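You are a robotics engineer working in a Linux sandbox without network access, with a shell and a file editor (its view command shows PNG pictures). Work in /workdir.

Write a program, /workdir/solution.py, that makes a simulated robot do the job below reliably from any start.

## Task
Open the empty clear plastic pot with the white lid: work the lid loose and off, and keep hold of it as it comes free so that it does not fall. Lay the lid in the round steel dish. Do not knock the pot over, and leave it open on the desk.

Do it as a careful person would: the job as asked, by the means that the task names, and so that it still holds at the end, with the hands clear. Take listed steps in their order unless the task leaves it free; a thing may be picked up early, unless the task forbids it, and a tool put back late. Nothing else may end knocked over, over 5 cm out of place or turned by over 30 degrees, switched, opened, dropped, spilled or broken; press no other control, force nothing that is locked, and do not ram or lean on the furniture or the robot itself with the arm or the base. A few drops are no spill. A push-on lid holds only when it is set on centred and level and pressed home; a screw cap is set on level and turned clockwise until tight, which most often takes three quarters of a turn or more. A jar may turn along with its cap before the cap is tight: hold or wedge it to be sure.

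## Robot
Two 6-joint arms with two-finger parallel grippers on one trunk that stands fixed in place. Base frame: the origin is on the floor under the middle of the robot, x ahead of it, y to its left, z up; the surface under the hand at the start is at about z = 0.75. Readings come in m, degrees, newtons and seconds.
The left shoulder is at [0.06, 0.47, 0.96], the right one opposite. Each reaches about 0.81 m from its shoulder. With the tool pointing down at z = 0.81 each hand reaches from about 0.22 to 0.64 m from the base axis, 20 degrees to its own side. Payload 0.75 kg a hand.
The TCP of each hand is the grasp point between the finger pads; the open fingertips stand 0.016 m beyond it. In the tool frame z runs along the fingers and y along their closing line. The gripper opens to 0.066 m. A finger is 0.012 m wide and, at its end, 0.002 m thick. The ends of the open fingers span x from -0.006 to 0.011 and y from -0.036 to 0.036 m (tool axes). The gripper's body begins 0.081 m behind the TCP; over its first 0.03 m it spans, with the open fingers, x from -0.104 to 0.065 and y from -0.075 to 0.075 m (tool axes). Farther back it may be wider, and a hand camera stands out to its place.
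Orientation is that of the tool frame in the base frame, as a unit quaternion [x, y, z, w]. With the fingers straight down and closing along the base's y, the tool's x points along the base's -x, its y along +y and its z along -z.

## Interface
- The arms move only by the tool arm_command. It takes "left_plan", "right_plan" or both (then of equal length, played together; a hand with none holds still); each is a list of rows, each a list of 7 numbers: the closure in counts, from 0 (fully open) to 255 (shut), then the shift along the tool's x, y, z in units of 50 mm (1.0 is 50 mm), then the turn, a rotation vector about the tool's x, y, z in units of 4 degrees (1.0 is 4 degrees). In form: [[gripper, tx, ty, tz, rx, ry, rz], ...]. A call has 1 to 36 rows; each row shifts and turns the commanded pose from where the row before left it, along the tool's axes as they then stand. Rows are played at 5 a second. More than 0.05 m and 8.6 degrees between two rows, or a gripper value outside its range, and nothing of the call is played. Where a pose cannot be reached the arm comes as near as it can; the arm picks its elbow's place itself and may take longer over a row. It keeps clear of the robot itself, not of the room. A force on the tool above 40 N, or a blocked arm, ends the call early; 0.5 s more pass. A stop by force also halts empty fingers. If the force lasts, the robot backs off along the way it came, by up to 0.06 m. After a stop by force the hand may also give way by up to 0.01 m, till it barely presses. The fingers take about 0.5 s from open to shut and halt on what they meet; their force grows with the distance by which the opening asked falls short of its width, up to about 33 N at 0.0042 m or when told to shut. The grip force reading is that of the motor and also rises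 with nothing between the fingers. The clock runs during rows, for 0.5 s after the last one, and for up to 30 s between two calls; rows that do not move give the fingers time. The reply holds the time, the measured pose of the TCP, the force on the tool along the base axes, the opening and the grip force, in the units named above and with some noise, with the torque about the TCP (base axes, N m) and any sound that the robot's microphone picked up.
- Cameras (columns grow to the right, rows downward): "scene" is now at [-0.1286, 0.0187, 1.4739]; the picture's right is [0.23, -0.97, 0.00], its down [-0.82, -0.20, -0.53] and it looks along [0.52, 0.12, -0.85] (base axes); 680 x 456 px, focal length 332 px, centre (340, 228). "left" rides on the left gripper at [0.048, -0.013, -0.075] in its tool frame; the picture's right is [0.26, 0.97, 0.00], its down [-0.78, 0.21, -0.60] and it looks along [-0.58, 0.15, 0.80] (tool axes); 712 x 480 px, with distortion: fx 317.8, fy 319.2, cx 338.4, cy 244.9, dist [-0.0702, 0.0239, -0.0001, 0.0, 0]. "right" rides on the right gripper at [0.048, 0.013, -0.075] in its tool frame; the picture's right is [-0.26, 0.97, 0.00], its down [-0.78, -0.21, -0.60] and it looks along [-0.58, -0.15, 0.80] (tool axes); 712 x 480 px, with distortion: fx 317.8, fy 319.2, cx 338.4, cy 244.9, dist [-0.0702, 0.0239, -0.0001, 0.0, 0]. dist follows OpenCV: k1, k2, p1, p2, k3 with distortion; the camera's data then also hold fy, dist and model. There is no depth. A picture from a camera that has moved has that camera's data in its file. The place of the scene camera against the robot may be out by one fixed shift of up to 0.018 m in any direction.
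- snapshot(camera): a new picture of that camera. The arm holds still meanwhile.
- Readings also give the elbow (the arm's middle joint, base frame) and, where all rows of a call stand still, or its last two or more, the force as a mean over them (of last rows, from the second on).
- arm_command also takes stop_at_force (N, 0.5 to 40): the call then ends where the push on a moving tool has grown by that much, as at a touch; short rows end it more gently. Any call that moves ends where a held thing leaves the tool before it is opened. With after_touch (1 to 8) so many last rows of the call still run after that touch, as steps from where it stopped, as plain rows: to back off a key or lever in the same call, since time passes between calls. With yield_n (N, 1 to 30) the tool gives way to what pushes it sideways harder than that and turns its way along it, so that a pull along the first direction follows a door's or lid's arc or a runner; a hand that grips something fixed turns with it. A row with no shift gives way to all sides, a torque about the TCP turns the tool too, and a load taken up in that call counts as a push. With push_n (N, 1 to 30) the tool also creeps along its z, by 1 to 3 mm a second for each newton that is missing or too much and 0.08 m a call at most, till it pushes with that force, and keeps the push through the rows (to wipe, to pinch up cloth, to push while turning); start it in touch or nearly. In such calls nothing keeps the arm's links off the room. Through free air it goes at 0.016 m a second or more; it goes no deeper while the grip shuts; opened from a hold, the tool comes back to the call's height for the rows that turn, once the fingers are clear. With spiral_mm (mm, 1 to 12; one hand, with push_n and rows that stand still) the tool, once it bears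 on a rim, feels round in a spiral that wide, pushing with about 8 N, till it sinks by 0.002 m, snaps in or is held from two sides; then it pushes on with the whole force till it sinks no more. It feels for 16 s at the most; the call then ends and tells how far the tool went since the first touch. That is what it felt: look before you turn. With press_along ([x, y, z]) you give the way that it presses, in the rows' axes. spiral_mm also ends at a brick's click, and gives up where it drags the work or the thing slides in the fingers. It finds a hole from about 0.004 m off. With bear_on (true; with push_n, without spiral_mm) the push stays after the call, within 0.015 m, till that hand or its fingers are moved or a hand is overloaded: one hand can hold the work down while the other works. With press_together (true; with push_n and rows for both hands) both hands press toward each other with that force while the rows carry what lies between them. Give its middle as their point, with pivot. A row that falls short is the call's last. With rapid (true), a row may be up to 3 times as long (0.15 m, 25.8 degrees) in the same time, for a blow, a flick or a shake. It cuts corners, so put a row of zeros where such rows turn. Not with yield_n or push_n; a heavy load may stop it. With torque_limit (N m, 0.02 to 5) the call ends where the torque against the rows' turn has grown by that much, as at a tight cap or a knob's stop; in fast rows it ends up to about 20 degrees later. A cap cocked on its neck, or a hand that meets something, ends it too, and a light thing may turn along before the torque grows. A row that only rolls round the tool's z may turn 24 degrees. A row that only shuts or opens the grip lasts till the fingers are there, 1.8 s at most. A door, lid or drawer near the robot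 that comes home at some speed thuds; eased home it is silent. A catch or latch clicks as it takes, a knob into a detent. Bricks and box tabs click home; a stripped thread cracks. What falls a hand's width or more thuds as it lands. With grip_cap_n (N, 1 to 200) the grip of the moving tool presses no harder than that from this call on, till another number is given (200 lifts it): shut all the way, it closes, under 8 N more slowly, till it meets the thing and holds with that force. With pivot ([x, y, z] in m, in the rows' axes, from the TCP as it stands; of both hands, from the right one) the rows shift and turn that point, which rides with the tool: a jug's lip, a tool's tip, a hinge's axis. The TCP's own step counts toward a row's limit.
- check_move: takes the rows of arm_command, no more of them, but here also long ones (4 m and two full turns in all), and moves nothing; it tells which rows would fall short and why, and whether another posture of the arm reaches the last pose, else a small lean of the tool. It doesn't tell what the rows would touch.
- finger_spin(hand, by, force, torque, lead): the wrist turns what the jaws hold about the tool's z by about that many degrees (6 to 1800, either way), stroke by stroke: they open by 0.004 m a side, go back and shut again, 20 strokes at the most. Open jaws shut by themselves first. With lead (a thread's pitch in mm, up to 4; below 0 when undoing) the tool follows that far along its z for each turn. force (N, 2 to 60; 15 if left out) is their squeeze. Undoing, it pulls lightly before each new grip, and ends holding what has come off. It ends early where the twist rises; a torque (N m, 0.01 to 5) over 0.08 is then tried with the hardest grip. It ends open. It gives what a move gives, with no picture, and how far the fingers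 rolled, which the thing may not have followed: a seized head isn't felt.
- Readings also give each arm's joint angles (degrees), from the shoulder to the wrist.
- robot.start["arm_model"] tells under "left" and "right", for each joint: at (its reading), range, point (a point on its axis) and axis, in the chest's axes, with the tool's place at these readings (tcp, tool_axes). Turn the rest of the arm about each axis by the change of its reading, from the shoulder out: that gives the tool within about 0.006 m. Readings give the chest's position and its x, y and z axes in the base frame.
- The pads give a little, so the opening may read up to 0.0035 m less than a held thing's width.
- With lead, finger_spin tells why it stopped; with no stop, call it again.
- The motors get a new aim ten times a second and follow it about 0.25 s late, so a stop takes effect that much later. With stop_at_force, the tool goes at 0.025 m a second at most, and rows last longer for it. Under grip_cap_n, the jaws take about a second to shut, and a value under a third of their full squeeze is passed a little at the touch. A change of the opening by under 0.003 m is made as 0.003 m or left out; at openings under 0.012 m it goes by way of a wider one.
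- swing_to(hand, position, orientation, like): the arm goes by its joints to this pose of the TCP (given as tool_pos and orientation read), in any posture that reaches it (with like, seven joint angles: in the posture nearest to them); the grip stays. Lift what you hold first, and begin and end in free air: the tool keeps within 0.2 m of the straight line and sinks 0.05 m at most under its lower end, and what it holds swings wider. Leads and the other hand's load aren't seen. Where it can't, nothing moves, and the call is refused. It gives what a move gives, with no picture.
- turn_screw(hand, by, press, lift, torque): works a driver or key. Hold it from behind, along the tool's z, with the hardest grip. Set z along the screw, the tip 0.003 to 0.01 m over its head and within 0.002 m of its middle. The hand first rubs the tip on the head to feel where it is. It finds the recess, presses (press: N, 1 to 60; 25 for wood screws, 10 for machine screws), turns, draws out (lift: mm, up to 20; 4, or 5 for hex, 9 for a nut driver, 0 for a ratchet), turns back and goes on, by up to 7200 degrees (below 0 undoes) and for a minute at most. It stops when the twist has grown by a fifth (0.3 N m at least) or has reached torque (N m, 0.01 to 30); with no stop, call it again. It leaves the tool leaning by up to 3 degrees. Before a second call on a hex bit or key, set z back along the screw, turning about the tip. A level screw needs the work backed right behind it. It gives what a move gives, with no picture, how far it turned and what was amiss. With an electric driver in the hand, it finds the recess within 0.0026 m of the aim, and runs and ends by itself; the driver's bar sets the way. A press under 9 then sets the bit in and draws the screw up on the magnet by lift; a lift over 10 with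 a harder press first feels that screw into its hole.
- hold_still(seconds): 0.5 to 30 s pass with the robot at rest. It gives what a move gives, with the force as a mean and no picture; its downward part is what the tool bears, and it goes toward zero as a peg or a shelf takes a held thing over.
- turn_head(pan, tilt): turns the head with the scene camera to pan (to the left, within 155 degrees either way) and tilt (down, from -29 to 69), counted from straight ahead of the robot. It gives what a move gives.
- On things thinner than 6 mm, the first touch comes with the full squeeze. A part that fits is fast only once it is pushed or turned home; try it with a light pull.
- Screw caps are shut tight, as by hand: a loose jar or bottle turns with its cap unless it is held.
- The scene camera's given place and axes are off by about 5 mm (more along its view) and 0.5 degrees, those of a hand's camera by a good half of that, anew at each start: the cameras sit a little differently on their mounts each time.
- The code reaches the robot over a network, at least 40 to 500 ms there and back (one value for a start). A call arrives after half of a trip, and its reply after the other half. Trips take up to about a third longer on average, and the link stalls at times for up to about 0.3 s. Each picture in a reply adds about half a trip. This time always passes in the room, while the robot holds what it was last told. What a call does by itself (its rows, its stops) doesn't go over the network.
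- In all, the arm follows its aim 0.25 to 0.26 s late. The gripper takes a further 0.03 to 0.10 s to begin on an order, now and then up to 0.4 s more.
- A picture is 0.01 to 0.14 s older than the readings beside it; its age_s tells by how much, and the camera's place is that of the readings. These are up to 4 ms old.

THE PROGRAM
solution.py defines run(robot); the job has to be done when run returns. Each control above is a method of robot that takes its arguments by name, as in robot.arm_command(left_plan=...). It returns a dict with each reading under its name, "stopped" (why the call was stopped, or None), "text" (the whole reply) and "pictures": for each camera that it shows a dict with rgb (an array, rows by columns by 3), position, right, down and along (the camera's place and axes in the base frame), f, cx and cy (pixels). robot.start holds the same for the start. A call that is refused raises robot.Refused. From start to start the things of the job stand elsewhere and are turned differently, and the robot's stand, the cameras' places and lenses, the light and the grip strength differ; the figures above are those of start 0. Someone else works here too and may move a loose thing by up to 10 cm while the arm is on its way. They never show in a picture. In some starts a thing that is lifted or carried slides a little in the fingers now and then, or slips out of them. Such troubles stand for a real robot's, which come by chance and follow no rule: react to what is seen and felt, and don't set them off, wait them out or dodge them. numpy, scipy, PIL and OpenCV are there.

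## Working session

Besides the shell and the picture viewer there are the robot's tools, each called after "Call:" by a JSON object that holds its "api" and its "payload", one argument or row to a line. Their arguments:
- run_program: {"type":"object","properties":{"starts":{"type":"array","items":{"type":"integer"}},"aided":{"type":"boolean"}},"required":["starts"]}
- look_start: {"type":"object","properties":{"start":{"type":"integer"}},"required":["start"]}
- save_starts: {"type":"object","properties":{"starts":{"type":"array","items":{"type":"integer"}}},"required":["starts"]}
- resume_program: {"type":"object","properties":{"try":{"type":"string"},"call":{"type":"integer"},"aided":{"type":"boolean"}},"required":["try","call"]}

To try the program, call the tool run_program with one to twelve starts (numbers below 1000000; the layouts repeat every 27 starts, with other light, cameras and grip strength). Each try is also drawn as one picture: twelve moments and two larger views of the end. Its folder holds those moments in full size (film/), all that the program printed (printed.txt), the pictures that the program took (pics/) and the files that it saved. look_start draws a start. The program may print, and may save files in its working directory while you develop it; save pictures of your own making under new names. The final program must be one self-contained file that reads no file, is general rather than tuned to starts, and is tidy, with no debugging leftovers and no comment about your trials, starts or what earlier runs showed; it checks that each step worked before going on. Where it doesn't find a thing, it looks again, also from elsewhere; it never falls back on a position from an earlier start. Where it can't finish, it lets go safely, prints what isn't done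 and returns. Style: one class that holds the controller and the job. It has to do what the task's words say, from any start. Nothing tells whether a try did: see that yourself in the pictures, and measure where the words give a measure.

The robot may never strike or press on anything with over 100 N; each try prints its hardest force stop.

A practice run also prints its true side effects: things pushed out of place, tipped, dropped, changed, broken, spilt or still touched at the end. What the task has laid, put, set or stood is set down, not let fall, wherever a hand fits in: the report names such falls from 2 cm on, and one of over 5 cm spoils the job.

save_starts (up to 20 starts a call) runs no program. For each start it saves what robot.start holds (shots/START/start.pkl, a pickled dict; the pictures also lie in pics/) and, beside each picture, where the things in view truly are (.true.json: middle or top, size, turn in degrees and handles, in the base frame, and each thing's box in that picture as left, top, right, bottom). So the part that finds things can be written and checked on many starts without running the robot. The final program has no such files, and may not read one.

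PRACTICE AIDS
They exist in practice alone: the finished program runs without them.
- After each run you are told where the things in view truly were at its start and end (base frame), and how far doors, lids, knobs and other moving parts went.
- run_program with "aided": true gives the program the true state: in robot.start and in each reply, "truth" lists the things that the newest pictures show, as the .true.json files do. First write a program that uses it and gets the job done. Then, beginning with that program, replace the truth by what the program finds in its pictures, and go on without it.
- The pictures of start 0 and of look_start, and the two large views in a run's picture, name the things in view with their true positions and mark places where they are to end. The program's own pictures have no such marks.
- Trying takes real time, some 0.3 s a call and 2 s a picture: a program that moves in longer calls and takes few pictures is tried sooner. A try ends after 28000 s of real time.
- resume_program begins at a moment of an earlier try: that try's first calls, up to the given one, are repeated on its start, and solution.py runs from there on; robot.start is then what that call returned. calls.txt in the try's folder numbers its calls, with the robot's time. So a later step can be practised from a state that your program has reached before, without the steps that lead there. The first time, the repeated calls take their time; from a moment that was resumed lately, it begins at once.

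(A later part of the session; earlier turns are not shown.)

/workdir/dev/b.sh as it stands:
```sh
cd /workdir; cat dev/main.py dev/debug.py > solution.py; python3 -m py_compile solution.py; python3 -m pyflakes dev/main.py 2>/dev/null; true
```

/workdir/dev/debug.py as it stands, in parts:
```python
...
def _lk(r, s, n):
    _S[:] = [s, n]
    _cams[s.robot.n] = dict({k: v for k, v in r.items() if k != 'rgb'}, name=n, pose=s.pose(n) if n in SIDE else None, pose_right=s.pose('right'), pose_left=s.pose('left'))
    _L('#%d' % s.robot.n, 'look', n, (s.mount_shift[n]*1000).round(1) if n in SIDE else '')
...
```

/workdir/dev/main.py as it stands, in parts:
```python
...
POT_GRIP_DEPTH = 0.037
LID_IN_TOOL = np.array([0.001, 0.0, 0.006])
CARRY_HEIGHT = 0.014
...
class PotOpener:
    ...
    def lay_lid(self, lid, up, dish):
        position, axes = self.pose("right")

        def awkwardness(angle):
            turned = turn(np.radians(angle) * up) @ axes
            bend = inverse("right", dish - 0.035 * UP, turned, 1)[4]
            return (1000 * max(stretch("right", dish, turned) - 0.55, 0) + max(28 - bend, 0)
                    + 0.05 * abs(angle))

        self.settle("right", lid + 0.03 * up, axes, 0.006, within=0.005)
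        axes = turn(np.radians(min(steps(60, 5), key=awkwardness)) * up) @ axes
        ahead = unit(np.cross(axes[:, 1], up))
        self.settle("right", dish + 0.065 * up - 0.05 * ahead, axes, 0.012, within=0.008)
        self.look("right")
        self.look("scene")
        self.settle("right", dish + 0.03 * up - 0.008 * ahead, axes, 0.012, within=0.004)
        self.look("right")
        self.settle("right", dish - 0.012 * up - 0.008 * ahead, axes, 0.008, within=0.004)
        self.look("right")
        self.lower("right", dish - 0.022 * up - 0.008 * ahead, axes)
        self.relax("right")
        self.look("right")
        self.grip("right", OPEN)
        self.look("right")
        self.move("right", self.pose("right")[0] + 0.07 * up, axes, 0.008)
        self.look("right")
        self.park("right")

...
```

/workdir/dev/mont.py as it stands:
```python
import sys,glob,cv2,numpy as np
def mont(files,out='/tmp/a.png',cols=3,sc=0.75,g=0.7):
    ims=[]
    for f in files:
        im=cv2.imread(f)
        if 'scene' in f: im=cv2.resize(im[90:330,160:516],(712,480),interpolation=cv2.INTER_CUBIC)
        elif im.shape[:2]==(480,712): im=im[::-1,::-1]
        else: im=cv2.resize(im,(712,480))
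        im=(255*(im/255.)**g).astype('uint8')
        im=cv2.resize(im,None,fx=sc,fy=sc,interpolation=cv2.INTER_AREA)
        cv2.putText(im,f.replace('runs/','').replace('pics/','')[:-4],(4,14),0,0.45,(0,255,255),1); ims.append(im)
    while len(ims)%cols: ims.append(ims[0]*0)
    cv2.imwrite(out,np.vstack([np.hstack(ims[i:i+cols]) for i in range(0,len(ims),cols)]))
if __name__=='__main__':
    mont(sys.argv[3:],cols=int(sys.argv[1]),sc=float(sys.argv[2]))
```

View /workdir/runs/009_start1/film.png

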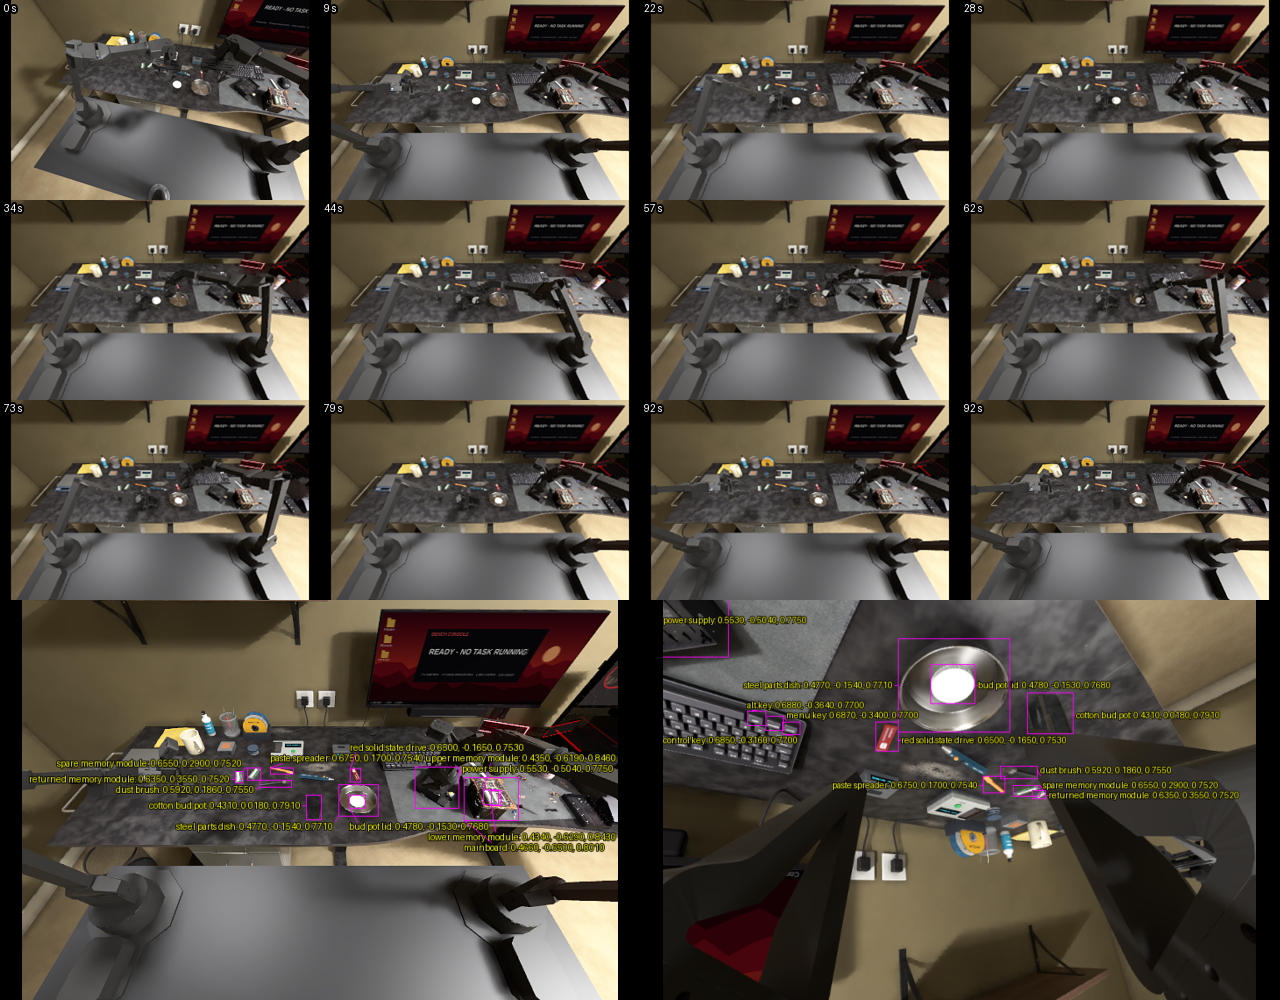

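```bash
cd /workdir && python3 dev/mont.py 3 0.7 runs/009_start1/pics/{041_right,044_right,046_right,050_right,053_right,055_right,042_scene,066_left,070_scene}.png
```

```text
(no output)
```

View /tmp/a.png

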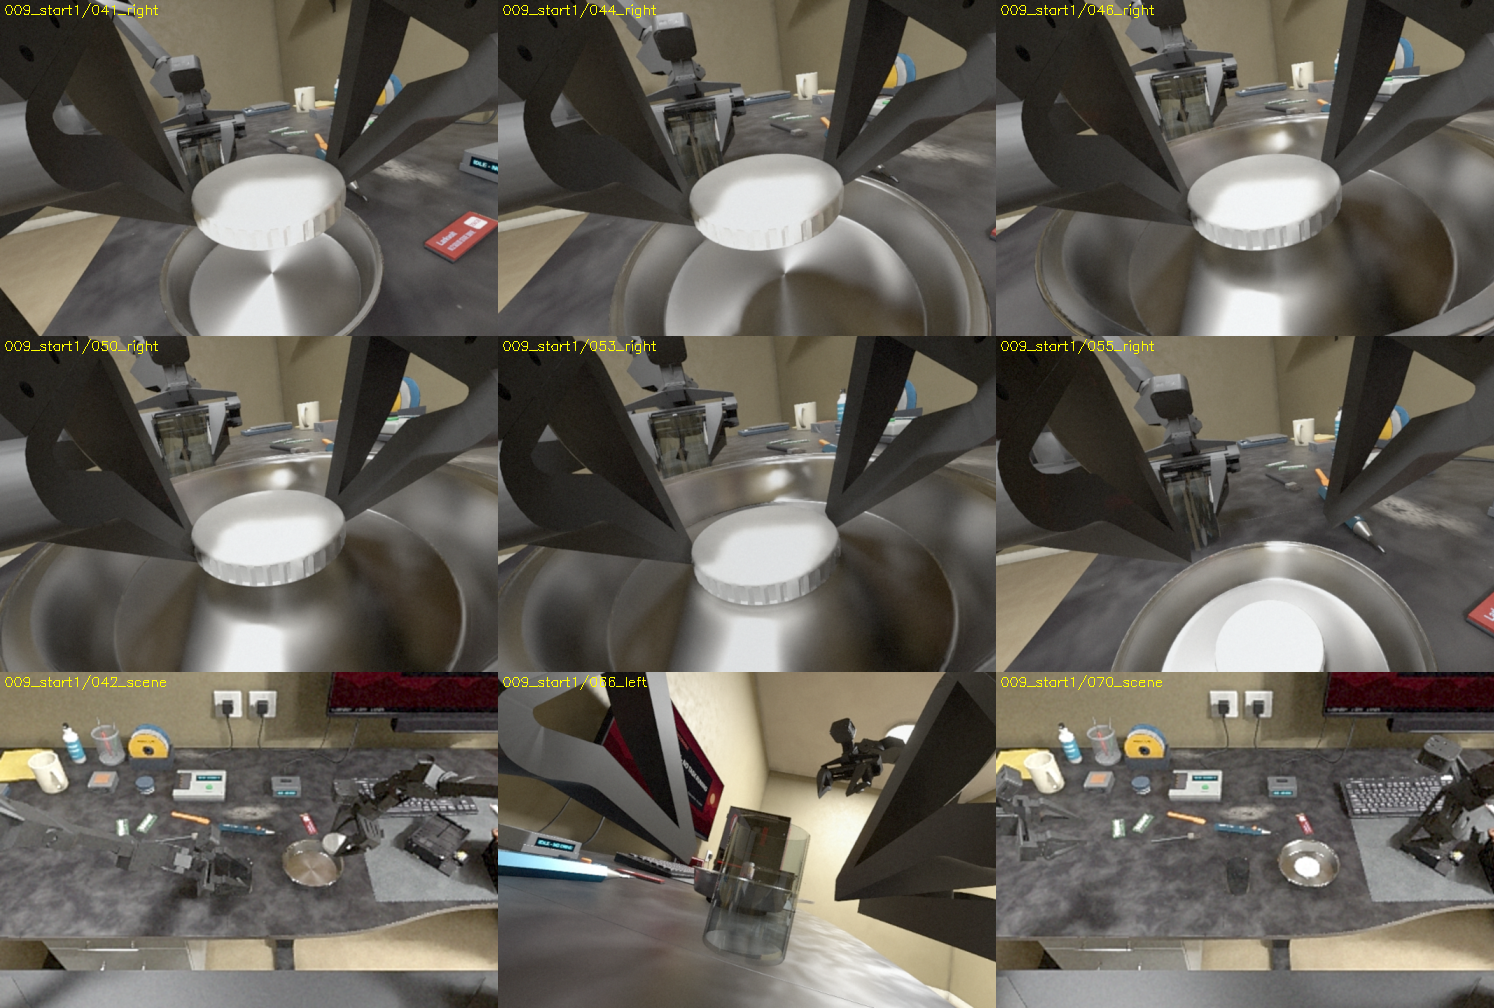

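```bash
cd /workdir && sed -i 's/LID_IN_TOOL = np.array(\[0.001, 0.0, 0.006\])/LID_IN_TOOL = np.array([0.003, 0.0, 0.008])/' dev/main.py && sed -i "s/dict({k: v for k, v in r.items() if k != 'rgb'}, name/dict(r, name/" dev/debug.py && sed -i 's/self.settle("right", dish - 0.012 \* up/self.settle("right", dish - 0.004 * up/; s/self.lower("right", dish - 0.022/self.lower("right", dish - 0.010/' dev/main.py && sh dev/b.sh; df -h /workdir | tail -1
```

```text
/dev/vda        252G  1.6G   80G   2% /
```

Call:
{"api": "run_program", "payload": {
  "starts": [0,2,3,4,5,6,7,8],
  "aided": true
}}

```text
start 0: the program ran to its end; ended at 102 s after 65 calls; force stops 0; side effects: none; picture: runs/010_start0/film.png
truly, at the start (base frame, m): cotton bud pot middle [0.434, 0.16, 0.791], turned -126.0 degrees; dish top [0.396, -0.06, 0.764], turned 78.0 degrees; steel parts dish middle [0.396, -0.06, 0.771], turned 78.0 degrees; bud pot lid middle [0.434, 0.16, 0.831], turned -126.0 degrees; screwdriver bit middle [0.607, 0.023, 0.759], turned to 0.0 degrees (shut 0.0, open 360.0); red solid state drive middle [0.65, -0.065, 0.753], turned 104.0 degrees; electric screwdriver middle [0.621, 0.109, 0.759], turned -99.0 degrees; dust brush middle [0.592, 0.286, 0.755], turned -79.0 degrees; control key middle [0.685, -0.216, 0.77], slid to -0.0 (shut 0.0, open 0.003)
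truly, at the end (base frame, m): cotton bud pot middle [0.436, 0.159, 0.791], turned -127.0 degrees; dish top [0.396, -0.06, 0.764], turned 78.0 degrees; upper memory module middle [0.435, -0.519, 0.846], turned -95.0 degrees; dust brush middle [0.592, 0.286, 0.755], turned -79.0 degrees; lower memory module middle [0.434, -0.529, 0.843], turned -95.0 degrees; spare memory module middle [0.655, 0.39, 0.752], turned -109.0 degrees; returned memory module middle [0.635, 0.455, 0.752], turned -76.0 degrees; long flex cable middle [0.368, -0.582, 0.833], turned to 0.1 degrees (shut -60.0, open 60.0); power supply middle [0.553, -0.404, 0.775], turned -137.0 degrees; paste spreader middle [0.675, 0.27, 0.754], turned -106.0 degrees; mainboard middle [0.466, -0.55, 0.801], turned -95.0 degrees; bud pot lid middle [0.391, -0.066, 0.768], turned -140.0 degrees; wide flex cable middle [0.394, -0.608, 0.843], turned to 0.0 degrees (shut -60.0, open 60.0); steel parts dish middle [0.396, -0.06, 0.771], turned 78.0 degrees; electric screwdriver middle [0.621, 0.109, 0.759], turned -99.0 degrees; unscrew key middle [0.619, 0.097, 0.77], slid to -0.0 (shut 0.0, open 0.002)
truly, parts that move: screwdriver bit turns from 0 (shut) to 360 (open) degrees: 0 at the start, 0 to 0 on the way, 0 at the end; control key slides from 0 (shut) to 3 (open) mm: -0 at the start, -0 to -0 on the way, -0 at the end; short flex cable turns from -60 (shut) to 60 (open) degrees: -0 at the start, -0 to -0 on the way, -0 at the end; aerial lead turns from -60 (shut) to 60 (open) degrees: -0.1 at the start, -0.1 to -0.1 on the way, -0.1 at the end; upper front memory clip turns from 0 (shut) to 10 (open) degrees: 0 at the start, 0 to 0 on the way, 0 at the end; lower front memory clip turns from 0 (shut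) to 10 (open) degrees: 0 at the start, 0 to 0 on the way, 0 at the end; upper rear memory clip turns from 0 (shut) to 10 (open) degrees: 0 at the start, 0 to 0 on the way, 0 at the end; brass cooler screw turns from 0 (shut) to 1080 (open) degrees: 0 at the start, 0 to 0 on the way, 0 at the end

start 2: the program ran to its end; ended at 13 s after 7 calls; force stops 0; side effects: none; picture: runs/010_start2/film.png
truly, at the start (base frame, m): cotton bud pot middle [0.497, 0.164, 0.791], turned 48.0 degrees; dish top [0.482, -0.018, 0.764], turned -88.0 degrees; steel parts dish middle [0.482, -0.018, 0.771], turned -88.0 degrees; bud pot lid middle [0.497, 0.164, 0.831], turned 48.0 degrees; screwdriver bit middle [0.607, 0.023, 0.759], turned to 0.0 degrees (shut 0.0, open 360.0); tighten key middle [0.615, 0.076, 0.77], slid to -0.0 (shut 0.0, open 0.002); dust brush middle [0.592, 0.286, 0.755], turned -79.0 degrees; unscrew key middle [0.619, 0.097, 0.77], slid to -0.0 (shut 0.0, open 0.002); red solid state drive middle [0.65, -0.065, 0.753], turned 104.0 degrees; electric screwdriver middle [0.621, 0.109, 0.759], turned -99.0 degrees; paste spreader middle [0.675, 0.27, 0.754], turned -106.0 degrees; control key middle [0.685, -0.216, 0.77], slid to -0.0 (shut 0.0, open 0.003); spare memory module middle [0.655, 0.39, 0.752], turned -109.0 degrees; menu key middle [0.687, -0.24, 0.77], slid to -0.0 (shut 0.0, open 0.003); shift key middle [0.705, -0.224, 0.771], slid to -0.0 (shut 0.0, open 0.003)
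truly, at the end (base frame, m): cotton bud pot middle [0.497, 0.164, 0.791], turned 48.0 degrees; dish top [0.482, -0.018, 0.764], turned -88.0 degrees; bud pot lid middle [0.497, 0.164, 0.831], turned 48.0 degrees; dust brush middle [0.592, 0.286, 0.755], turned -79.0 degrees; paste spreader middle [0.675, 0.27, 0.754], turned -106.0 degrees; electric screwdriver middle [0.621, 0.109, 0.759], turned -99.0 degrees; unscrew key middle [0.619, 0.097, 0.77], slid to -0.0 (shut 0.0, open 0.002); short flex cable middle [0.421, -0.478, 0.84], turned to -0.0 degrees (shut -60.0, open 60.0); spare memory module middle [0.655, 0.39, 0.752], turned -109.0 degrees; tighten key middle [0.615, 0.076, 0.77], slid to -0.0 (shut 0.0, open 0.002); upper memory module middle [0.435, -0.519, 0.846], turned -95.0 degrees; lower memory module middle [0.434, -0.529, 0.843], turned -95.0 degrees; screwdriver bit middle [0.607, 0.023, 0.759], turned to 0.0 degrees (shut 0.0, open 360.0); steel parts dish middle [0.482, -0.018, 0.771], turned -88.0 degrees; test key middle [0.773, 0.22, 0.786], slid to -0.0 (shut 0.0, open 0.002); power supply middle [0.553, -0.404, 0.775], turned -137.0 degrees
truly, parts that move: screwdriver bit turns from 0 (shut) to 360 (open) degrees: 0 at the start, 0 to 0 on the way, 0 at the end; tighten key slides from 0 (shut) to 2 (open) mm: -0 at the start, -0 to -0 on the way, -0 at the end; unscrew key slides from 0 (shut) to 2 (open) mm: -0 at the start, -0 to -0 on the way, -0 at the end; control key slides from 0 (shut) to 3 (open) mm: -0 at the start, -0 to -0 on the way, -0 at the end; menu key slides from 0 (shut) to 3 (open) mm: -0 at the start, -0 to -0 on the way, -0 at the end; shift key slides from 0 (shut) to 3 (open) mm: -0 at the start, -0 to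 -0 on the way, -0 at the end; short flex cable turns from -60 (shut) to 60 (open) degrees: -0 at the start, -0 to -0 on the way, -0 at the end; aerial lead turns from -60 (shut) to 60 (open) degrees: -0.1 at the start, -0.1 to -0.1 on the way, -0.1 at the end
TROUBLE the left hand does not see the lid where it was
on.py", line 692, in run
    try: PotOpener(_R(robot)).run()
         ~~~~~~~~~~~~~~~~~~~~~~~~^^
  File "solution.py", line 629, in run
    seen, dish, yaw, pitch = self.bring_pot(self.take_pot())
                                            ~~~~~~~~~~~~~^^
  File "solution.py", line 516, in take_pot
    lid, up = self.track_lid("left", lid, up, 0.06)
              ~~~~~~~~~~~~~~^^^^^^^^^^^^^^^^^^^^^^^
  File "solution.py", line 502, in track_lid
    raise RuntimeError(f"the {hand} hand does not see the lid where it was")
<run_path>.RuntimeError: the left hand does not see the lid where it was

start 3: the program ran to its end; ended at 104 s after 57 calls; force stops 0; side effects: none; picture: runs/010_start3/film.png
truly, at the start (base frame, m): cotton bud pot middle [0.405, 0.09, 0.791], turned -69.0 degrees; dish top [0.364, -0.09, 0.764], turned 107.0 degrees; steel parts dish middle [0.364, -0.09, 0.771], turned 107.0 degrees; bud pot lid middle [0.405, 0.09, 0.831], turned -69.0 degrees; dust brush middle [0.592, 0.186, 0.755], turned -79.0 degrees; returned memory module middle [0.635, 0.355, 0.752], turned -76.0 degrees; spare memory module middle [0.655, 0.29, 0.752], turned -109.0 degrees; screwdriver bit middle [0.607, -0.077, 0.759], turned to 0.0 degrees (shut 0.0, open 360.0); paste spreader middle [0.675, 0.17, 0.754], turned -106.0 degrees; tighten key middle [0.615, -0.024, 0.77], slid to -0.0 (shut 0.0, open 0.002); unscrew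 key middle [0.619, -0.003, 0.77], slid to -0.0 (shut 0.0, open 0.002); electric screwdriver middle [0.621, 0.009, 0.759], turned -99.0 degrees; red solid state drive middle [0.65, -0.165, 0.753], turned 104.0 degrees; test key middle [0.773, 0.12, 0.786], slid to -0.0 (shut 0.0, open 0.002); paste pot lid middle [0.81, 0.32, 0.773], turned -90.0 degrees; thermal paste pot middle [0.81, 0.32, 0.762], turned -90.0 degrees
truly, at the end (base frame, m): cotton bud pot middle [0.414, 0.085, 0.791], turned -68.0 degrees; dish top [0.364, -0.09, 0.764], turned 107.0 degrees; returned memory module middle [0.635, 0.355, 0.752], turned -76.0 degrees; bud pot lid middle [0.366, -0.096, 0.768], turned -40.0 degrees; dust brush middle [0.592, 0.186, 0.755], turned -79.0 degrees; steel parts dish middle [0.364, -0.09, 0.771], turned 107.0 degrees; spare memory module middle [0.655, 0.29, 0.752], turned -109.0 degrees; upper memory module middle [0.435, -0.619, 0.846], turned -95.0 degrees; power supply middle [0.553, -0.504, 0.775], turned -137.0 degrees; lower memory module middle [0.434, -0.629, 0.843], turned -95.0 degrees; paste spreader middle [0.675, 0.17, 0.754], turned -106.0 degrees; control key middle [0.685, -0.316, 0.77], slid to -0.0 (shut 0.0, open 0.003); menu key middle [0.687, -0.34, 0.77], slid to -0.0 (shut 0.0, open 0.003); red solid state drive middle [0.65, -0.165, 0.753], turned 104.0 degrees; alt key middle [0.688, -0.364, 0.77], slid to -0.0 (shut 0.0, open 0.003); mainboard middle [0.466, -0.65, 0.801], turned -95.0 degrees
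truly, parts that move: screwdriver bit turns from 0 (shut) to 360 (open) degrees: 0 at the start, 0 to 0 on the way, 0 at the end; tighten key slides from 0 (shut) to 2 (open) mm: -0 at the start, -0 to -0 on the way, -0 at the end; unscrew key slides from 0 (shut) to 2 (open) mm: -0 at the start, -0 to -0 on the way, -0 at the end; test key slides from 0 (shut) to 2 (open) mm: -0 at the start, -0 to -0 on the way, -0 at the end; control key slides from 0 (shut) to 3 (open) mm: -0 at the start, -0 to -0 on the way, -0 at the end; menu key slides from 0 (shut) to 3 (open) mm: -0 at the start, -0 to -0 on the way, -0 at the end; alt key slides from 0 (shut) to 3 (open) mm: -0 at the start, -0 to -0 on the way, -0 at the end; shift key slides from 0 (shut) to 3 (open) mm: -0 at the start, -0 to -0 on the way, -0 at the end

start 4: the program ran to its end; ended at 100 s after 66 calls; force stops 0; side effects: none; picture: runs/010_start4/film.png
truly, at the start (base frame, m): cotton bud pot middle [0.454, 0.116, 0.791], turned 19.0 degrees; dish top [0.464, -0.091, 0.764], turned -167.0 degrees; bud pot lid middle [0.454, 0.116, 0.831], turned 19.0 degrees; steel parts dish middle [0.464, -0.091, 0.771], turned -167.0 degrees; dust brush middle [0.642, 0.236, 0.755], turned -79.0 degrees; screwdriver bit middle [0.657, -0.027, 0.759], turned to 0.0 degrees (shut 0.0, open 360.0); tighten key middle [0.665, 0.026, 0.77], slid to -0.0 (shut 0.0, open 0.002); unscrew key middle [0.669, 0.047, 0.77], slid to -0.0 (shut 0.0, open 0.002)
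truly, at the end (base frame, m): cotton bud pot middle [0.457, 0.115, 0.791], turned 19.0 degrees; dish top [0.464, -0.091, 0.764], turned -167.0 degrees; dust brush middle [0.642, 0.236, 0.755], turned -79.0 degrees; returned memory module middle [0.685, 0.405, 0.752], turned -76.0 degrees; upper memory module middle [0.485, -0.569, 0.846], turned -95.0 degrees; bud pot lid middle [0.467, -0.102, 0.768], turned 2.0 degrees; spare memory module middle [0.705, 0.34, 0.752], turned -109.0 degrees; lower memory module middle [0.484, -0.579, 0.843], turned -95.0 degrees; steel parts dish middle [0.464, -0.091, 0.771], turned -167.0 degrees; paste spreader middle [0.725, 0.22, 0.754], turned -106.0 degrees; power supply middle [0.603, -0.454, 0.775], turned -137.0 degrees; mainboard middle [0.516, -0.6, 0.801], turned -95.0 degrees; electric screwdriver middle [0.671, 0.059, 0.759], turned -99.0 degrees; unscrew key middle [0.669, 0.047, 0.77], slid to -0.0 (shut 0.0, open 0.002)
truly, parts that move: screwdriver bit turns from 0 (shut) to 360 (open) degrees: 0 at the start, 0 to 0 on the way, 0 at the end; tighten key slides from 0 (shut) to 2 (open) mm: -0 at the start, -0 to -0 on the way, -0 at the end; unscrew key slides from 0 (shut) to 2 (open) mm: -0 at the start, -0 to -0 on the way, -0 at the end; aerial lead turns from -60 (shut) to 60 (open) degrees: -0.1 at the start, -0.1 to -0.1 on the way, -0.1 at the end; upper front memory clip turns from 0 (shut) to 10 (open) degrees: 0 at the start, 0 to 0 on the way, 0 at the end; lower front memory clip turns from 0 (shut) to 10 (open) degrees: 0 at the start, 0 to 0 on the way, 0 at the end; copper cooler screw turns from 0 (shut) to 1080 (open) degrees: 0 at the start, 0 to 0 on the way, 0 at the end; short flex cable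 turns from -60 (shut) to 60 (open) degrees: -0 at the start, -0 to -0 on the way, -0 at the end

start 5: the program ran to its end; ended at 14 s after 7 calls; force stops 0; side effects: none; picture: runs/010_start5/film.png
truly, at the start (base frame, m): cotton bud pot middle [0.429, 0.119, 0.791], turned 85.0 degrees; dish top [0.487, -0.103, 0.764], turned -159.0 degrees; bud pot lid middle [0.429, 0.119, 0.831], turned 85.0 degrees; steel parts dish middle [0.487, -0.103, 0.771], turned -159.0 degrees; dust brush middle [0.592, 0.186, 0.755], turned -79.0 degrees; unscrew key middle [0.619, -0.003, 0.77], slid to -0.0 (shut 0.0, open 0.002); electric screwdriver middle [0.621, 0.009, 0.759], turned -99.0 degrees; tighten key middle [0.615, -0.024, 0.77], slid to -0.0 (shut 0.0, open 0.002)
truly, at the end (base frame, m): cotton bud pot middle [0.429, 0.119, 0.791], turned 85.0 degrees; dish top [0.487, -0.103, 0.764], turned -159.0 degrees; bud pot lid middle [0.429, 0.119, 0.831], turned 85.0 degrees; dust brush middle [0.592, 0.186, 0.755], turned -79.0 degrees; spare memory module middle [0.655, 0.29, 0.752], turned -109.0 degrees; returned memory module middle [0.635, 0.355, 0.752], turned -76.0 degrees; paste spreader middle [0.675, 0.17, 0.754], turned -106.0 degrees; electric screwdriver middle [0.621, 0.009, 0.759], turned -99.0 degrees; unscrew key middle [0.619, -0.003, 0.77], slid to -0.0 (shut 0.0, open 0.002); tighten key middle [0.615, -0.024, 0.77], slid to -0.0 (shut 0.0, open 0.002); steel parts dish middle [0.487, -0.103, 0.771], turned -159.0 degrees; upper memory module middle [0.435, -0.619, 0.846], turned -95.0 degrees; test key middle [0.773, 0.12, 0.786], slid to -0.0 (shut 0.0, open 0.002); screwdriver bit middle [0.607, -0.077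, 0.759], turned to 0.0 degrees (shut 0.0, open 360.0); lower memory module middle [0.434, -0.629, 0.843], turned -95.0 degrees; power supply middle [0.553, -0.504, 0.775], turned -137.0 degrees
truly, parts that move: unscrew key slides from 0 (shut) to 2 (open) mm: -0 at the start, -0 to -0 on the way, -0 at the end; tighten key slides from 0 (shut) to 2 (open) mm: -0 at the start, -0 to -0 on the way, -0 at the end; short flex cable turns from -60 (shut) to 60 (open) degrees: -0 at the start, -0 to -0 on the way, -0 at the end; aerial lead turns from -60 (shut) to 60 (open) degrees: -0.1 at the start, -0.1 to -0.1 on the way, -0.1 at the end; upper front memory clip turns from 0 (shut) to 10 (open) degrees: 0 at the start, 0 to 0 on the way, 0 at the end; lower front memory clip turns from 0 (shut) to 10 (open) degrees: 0 at the start, 0 to 0 on the way, 0 at the end; brass cooler screw turns from 0 (shut) to 1080 (open) degrees: 0 at the start, 0 to 0 on the way, 0 at the end; copper cooler screw turns from 0 (shut) to 1080 (open) degrees: 0 at the start, 0 to 0 on the way, 0 at the end
TROUBLE the left hand does not see the lid where it was
on.py", line 692, in run
    try: PotOpener(_R(robot)).run()
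         ~~~~~~~~~~~~~~~~~~~~~~~~^^
  File "solution.py", line 629, in run
    seen, dish, yaw, pitch = self.bring_pot(self.take_pot())
                                            ~~~~~~~~~~~~~^^
  File "solution.py", line 516, in take_pot
    lid, up = self.track_lid("left", lid, up, 0.06)
              ~~~~~~~~~~~~~~^^^^^^^^^^^^^^^^^^^^^^^
  File "solution.py", line 502, in track_lid
    raise RuntimeError(f"the {hand} hand does not see the lid where it was")
<run_path>.RuntimeError: the left hand does not see the lid where it was

start 6: the program ran to its end; ended at 99 s after 63 calls; force stops 0; side effects: none; picture: runs/010_start6/film.png
truly, at the start (base frame, m): cotton bud pot middle [0.545, 0.143, 0.791], turned 61.0 degrees; dish top [0.529, -0.061, 0.764], turned -62.0 degrees; bud pot lid middle [0.545, 0.143, 0.831], turned 61.0 degrees; steel parts dish middle [0.529, -0.061, 0.771], turned -62.0 degrees; dust brush middle [0.642, 0.236, 0.755], turned -79.0 degrees; screwdriver bit middle [0.657, -0.027, 0.759], turned to 0.0 degrees (shut 0.0, open 360.0); tighten key middle [0.665, 0.026, 0.77], slid to -0.0 (shut 0.0, open 0.002); unscrew key middle [0.669, 0.047, 0.77], slid to -0.0 (shut 0.0, open 0.002); electric screwdriver middle [0.671, 0.059, 0.759], turned -99.0 degrees; paste spreader middle [0.725, 0.22, 0.754], turned -106.0 degrees; red solid state drive middle [0.7, -0.115, 0.753], turned 104.0 degrees; spare memory module middle [0.705, 0.34, 0.752], turned -109.0 degrees
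truly, at the end (base frame, m): cotton bud pot middle [0.546, 0.14, 0.791], turned 61.0 degrees; dish top [0.529, -0.061, 0.764], turned -62.0 degrees; short flex cable middle [0.471, -0.528, 0.84], turned to -0.0 degrees (shut -60.0, open 60.0); dust brush middle [0.642, 0.236, 0.755], turned -79.0 degrees; upper memory module middle [0.485, -0.569, 0.846], turned -95.0 degrees; returned memory module middle [0.685, 0.405, 0.752], turned -76.0 degrees; lower memory module middle [0.484, -0.579, 0.843], turned -95.0 degrees; spare memory module middle [0.705, 0.34, 0.752], turned -109.0 degrees; power supply middle [0.603, -0.454, 0.775], turned -137.0 degrees; bud pot lid middle [0.53, -0.064, 0.768], turned 33.0 degrees; paste spreader middle [0.725, 0.22, 0.754], turned -106.0 degrees; steel parts dish middle [0.529, -0.061, 0.771], turned -62.0 degrees; mainboard middle [0.516, -0.6, 0.801], turned -95.0 degrees; electric screwdriver middle [0.671, 0.059, 0.759], turned -99.0 degrees; unscrew key middle [0.669, 0.047, 0.77], slid to -0.0 (shut 0.0, open 0.002)
truly, parts that move: screwdriver bit turns from 0 (shut) to 360 (open) degrees: 0 at the start, 0 to 0 on the way, 0 at the end; tighten key slides from 0 (shut) to 2 (open) mm: -0 at the start, -0 to -0 on the way, -0 at the end; unscrew key slides from 0 (shut) to 2 (open) mm: -0 at the start, -0 to -0 on the way, -0 at the end; short flex cable turns from -60 (shut) to 60 (open) degrees: -0 at the start, -0 to -0 on the way, -0 at the end; aerial lead turns from -60 (shut) to 60 (open) degrees: -0.1 at the start, -0.1 to -0.1 on the way, -0.1 at the end; test key slides from 0 (shut) to 2 (open) mm: -0 at the start, -0 to -0 on the way, -0 at the end; control key slides from 0 (shut) to 3 (open) mm: -0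 at the start, -0 to -0 on the way, -0 at the end; shift key slides from 0 (shut) to 3 (open) mm: -0 at the start, -0 to -0 on the way, -0 at the end

start 7: the program ran to its end; ended at 101 s after 66 calls; force stops 0; side effects: none; picture: runs/010_start7/film.png
truly, at the start (base frame, m): cotton bud pot middle [0.43, 0.062, 0.791], turned 168.0 degrees; dish top [0.354, -0.086, 0.764], turned 21.0 degrees; steel parts dish middle [0.354, -0.086, 0.771], turned 21.0 degrees; bud pot lid middle [0.43, 0.062, 0.831], turned 168.0 degrees; screwdriver bit middle [0.557, -0.077, 0.759], turned to 0.0 degrees (shut 0.0, open 360.0); red solid state drive middle [0.6, -0.165, 0.753], turned 104.0 degrees; electric screwdriver middle [0.571, 0.009, 0.759], turned -99.0 degrees; control key middle [0.635, -0.316, 0.77], slid to -0.0 (shut 0.0, open 0.003); menu key middle [0.637, -0.34, 0.77], slid to -0.0 (shut 0.0, open 0.003); shift key middle [0.655, -0.325, 0.771], slid to -0.0 (shut 0.0, open 0.003); alt key middle [0.638, -0.364, 0.77], slid to -0.0 (shut 0.0, open 0.003); caps key middle [0.674, -0.319, 0.773], slid to -0.0 (shut 0.0, open 0.003); z key middle [0.656, -0.355, 0.771], slid to -0.0 (shut 0.0, open 0.003); dust brush middle [0.542, 0.186, 0.755], turned -79.0 degrees; a key middle [0.675, -0.345, 0.773], slid to -0.0 (shut 0.0, open 0.003); tab key middle [0.692, -0.315, 0.775], slid to -0.0 (shut 0.0, open 0.003)
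truly, at the end (base frame, m): cotton bud pot middle [0.431, 0.059, 0.791], turned 168.0 degrees; dish top [0.354, -0.086, 0.764], turned 21.0 degrees; returned memory module middle [0.585, 0.355, 0.752], turned -76.0 degrees; spare memory module middle [0.605, 0.29, 0.752], turned -109.0 degrees; dust brush middle [0.542, 0.186, 0.755], turned -79.0 degrees; bud pot lid middle [0.354, -0.085, 0.768], turned 175.0 degrees; paste spreader middle [0.625, 0.17, 0.754], turned -106.0 degrees; steel parts dish middle [0.354, -0.086, 0.771], turned 21.0 degrees; power supply middle [0.503, -0.504, 0.775], turned -137.0 degrees; upper memory module middle [0.385, -0.619, 0.846], turned -95.0 degrees; lower memory module middle [0.384, -0.629, 0.843], turned -95.0 degrees; control key middle [0.635, -0.316, 0.77], slid to -0.0 (shut 0.0, open 0.003); menu key middle [0.637, -0.34, 0.77], slid to -0.0 (shut 0.0, open 0.003); paste pot lid middle [0.76, 0.32, 0.773], turned -90.0 degrees; alt key middle [0.638, -0.364, 0.77], slid to -0.0 (shut 0.0, open 0.003); thermal paste pot middle [0.76, 0.32, 0.762], turned -90.0 degrees
truly, parts that move: screwdriver bit turns from 0 (shut) to 360 (open) degrees: 0 at the start, 0 to 0 on the way, 0 at the end; control key slides from 0 (shut) to 3 (open) mm: -0 at the start, -0 to -0 on the way, -0 at the end; menu key slides from 0 (shut) to 3 (open) mm: -0 at the start, -0 to -0 on the way, -0 at the end; shift key slides from 0 (shut) to 3 (open) mm: -0 at the start, -0 to -0 on the way, -0 at the end; alt key slides from 0 (shut) to 3 (open) mm: -0 at the start, -0 to -0 on the way, -0 at the end; caps key slides from 0 (shut) to 3 (open) mm: -0 at the start, -0 to -0 on the way, -0 at the end; z key slides from 0 (shut) to 3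 (open) mm: -0 at the start, -0 to -0 on the way, -0 at the end; a key slides from 0 (shut) to 3 (open) mm: -0 at the start, -0 to -0 on the way, -0 at the end

start 8: the program ran to its end; ended at 107 s after 63 calls; force stops 0; side effects: none; picture: runs/010_start8/film.png
truly, at the start (base frame, m): cotton bud pot middle [0.331, 0.176, 0.791], turned 127.0 degrees; dish top [0.434, -0.045, 0.764], turned 86.0 degrees; bud pot lid middle [0.331, 0.176, 0.831], turned 127.0 degrees; steel parts dish middle [0.434, -0.045, 0.771], turned 86.0 degrees; screwdriver bit middle [0.557, -0.027, 0.759], turned to 0.0 degrees (shut 0.0, open 360.0); tighten key middle [0.565, 0.026, 0.77], slid to -0.0 (shut 0.0, open 0.002); unscrew key middle [0.569, 0.047, 0.77], slid to -0.0 (shut 0.0, open 0.002); electric screwdriver middle [0.571, 0.059, 0.759], turned -99.0 degrees; red solid state drive middle [0.6, -0.115, 0.753], turned 104.0 degrees; dust brush middle [0.542, 0.236, 0.755], turned -79.0 degrees; paste spreader middle [0.625, 0.22, 0.754], turned -106.0 degrees; spare memory module middle [0.605, 0.34, 0.752], turned -109.0 degrees; returned memory module middle [0.585, 0.405, 0.752], turned -76.0 degrees; control key middle [0.635, -0.266, 0.77], slid to -0.0 (shut 0.0, open 0.003); menu key middle [0.637, -0.29, 0.77], slid to -0.0 (shut 0.0, open 0.003)
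truly, at the end (base frame, m): cotton bud pot middle [0.337, 0.176, 0.791], turned 129.0 degrees; dish top [0.434, -0.045, 0.764], turned 86.0 degrees; dust brush middle [0.542, 0.236, 0.755], turned -79.0 degrees; returned memory module middle [0.585, 0.405, 0.752], turned -76.0 degrees; spare memory module middle [0.605, 0.34, 0.752], turned -109.0 degrees; upper memory module middle [0.385, -0.569, 0.846], turned -95.0 degrees; paste spreader middle [0.625, 0.22, 0.754], turned -106.0 degrees; lower memory module middle [0.384, -0.579, 0.843], turned -95.0 degrees; power supply middle [0.503, -0.454, 0.775], turned -137.0 degrees; bud pot lid middle [0.44, -0.055, 0.768], turned 110.0 degrees; electric screwdriver middle [0.571, 0.059, 0.759], turned -99.0 degrees; mainboard middle [0.416, -0.6, 0.801], turned -95.0 degrees; unscrew key middle [0.569, 0.047, 0.77], slid to -0.0 (shut 0.0, open 0.002); steel parts dish middle [0.434, -0.045, 0.771], turned 86.0 degrees; menu key middle [0.637, -0.29, 0.77], slid to -0.0 (shut 0.0, open 0.003); control key middle [0.635, -0.266, 0.77], slid to -0.0 (shut 0.0, open 0.003)
truly, parts that move: screwdriver bit turns from 0 (shut) to 360 (open) degrees: 0 at the start, 0 to 0 on the way, 0 at the end; tighten key slides from 0 (shut) to 2 (open) mm: -0 at the start, -0 to -0 on the way, -0 at the end; unscrew key slides from 0 (shut) to 2 (open) mm: -0 at the start, -0 to -0 on the way, -0 at the end; control key slides from 0 (shut) to 3 (open) mm: -0 at the start, -0 to -0 on the way, -0 at the end; menu key slides from 0 (shut) to 3 (open) mm: -0 at the start, -0 to -0 on the way, -0 at the end; short flex cable turns from -60 (shut) to 60 (open) degrees: -0 at the start, -0 to -0 on the way, -0 at the end; alt key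 slides from 0 (shut) to 3 (open) mm: -0 at the start, -0 to -0 on the way, -0 at the end; space key slides from 0 (shut) to 3 (open) mm: -0 at the start, -0 to -0 on the way, -0 at the end
```

```bash
cd /workdir; for i in 2 5; do sed 's/ op .*//' runs/010_start$i/log.txt | tail -9 | cut -c1-160; done; for i in 0 3 4 6 7 8; do echo $i $(grep -o 'share [0-9.]*' runs/010_start$i/log.txt | cut -c7-) $(grep SOUND runs/010_start$i/log.txt); done; python3 dev/mont.py 3 0.6 $(for i in 2 5 0 3 4 8; do ls runs/010_start$i/pics/*left.png | sed -n 2p; done)
```

```text
    spot_lid [0.512  0.1693 0.8305] 0.69
    spot_dish [ 0.493 -0.016  0.792] 0.64 from guess [ 35. -46.  -0.]
    plan -63.631522812519805 [0.412  0.0993 0.8305] -85.0 85.0 50.0
#5 12.0 move left [0.4651 0.2576 0.9175] miss [-2.5 -1.3 -3. ] lag [-0.17  0.13  0.56] b-49 F [-11.   5.   3.]
#6 look left [-3.6  2.4  3.8]
    fit [0.4959 0.1336 0.8136] up [ 3.3 -7. ] share 0.58 in tool [ 41.  -24.8 157.6]
#7 look left [-3.6  2.4  3.8]
    fit [0.496  0.1337 0.8136] up [ 3.2 -6.9] share 0.58 in tool [ 41.  -24.7 157.5]
TROUBLE the left hand does not see the lid where it was
    spot_lid [0.4559 0.1236 0.8305] 0.69
    spot_dish [ 0.513 -0.105  0.792] 0.55 from guess [  55. -135.   -0.]
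    plan -71.18394221253598 [0.4159 0.0836 0.8305] -95.0 75.0 58.0
#5 12.8 move left [0.4233 0.2176 0.9188] miss [-0.4 -0.6 -1.7] lag [-0.29  0.17  0.22] b-50 F [-10.   5.   3.]
#6 look left [ 4.8  0.6 -2.8]
    fit [0.4199 0.0822 0.8088] up [ 2.  -7.6] share 0.57 in tool [ 45.8 -44.8 162.3]
#7 look left [ 4.8  0.6 -3. ]
    fit [0.4205 0.0803 0.8081] up [ 2.1 -7.4] share 0.58 in tool [ 45.6 -44.9 164.4]
TROUBLE the left hand does not see the lid where it was
0 0.89 0.94 0.90 0.88 1.00 0.96 0.95 0.91 0.91 #33 SOUND ['pop']
3 0.98 0.93 0.81 0.80 0.99 0.94 0.89 0.90 0.90 #27 SOUND ['pop']
4 0.69 0.94 0.80 0.79 1.00 0.99 0.93 0.93 0.91 #36 SOUND ['pop']
6 0.82 0.91 0.86 0.83 1.00 0.99 0.94 0.90 0.90 #33 SOUND ['pop']
7 0.95 0.97 0.91 0.88 0.97 0.94 0.83 0.92 0.91 #33 SOUND ['pop']
8 1.00 0.92 0.88 0.77 0.84 0.89 0.85 0.90 0.93 #32 SOUND ['pop']
```

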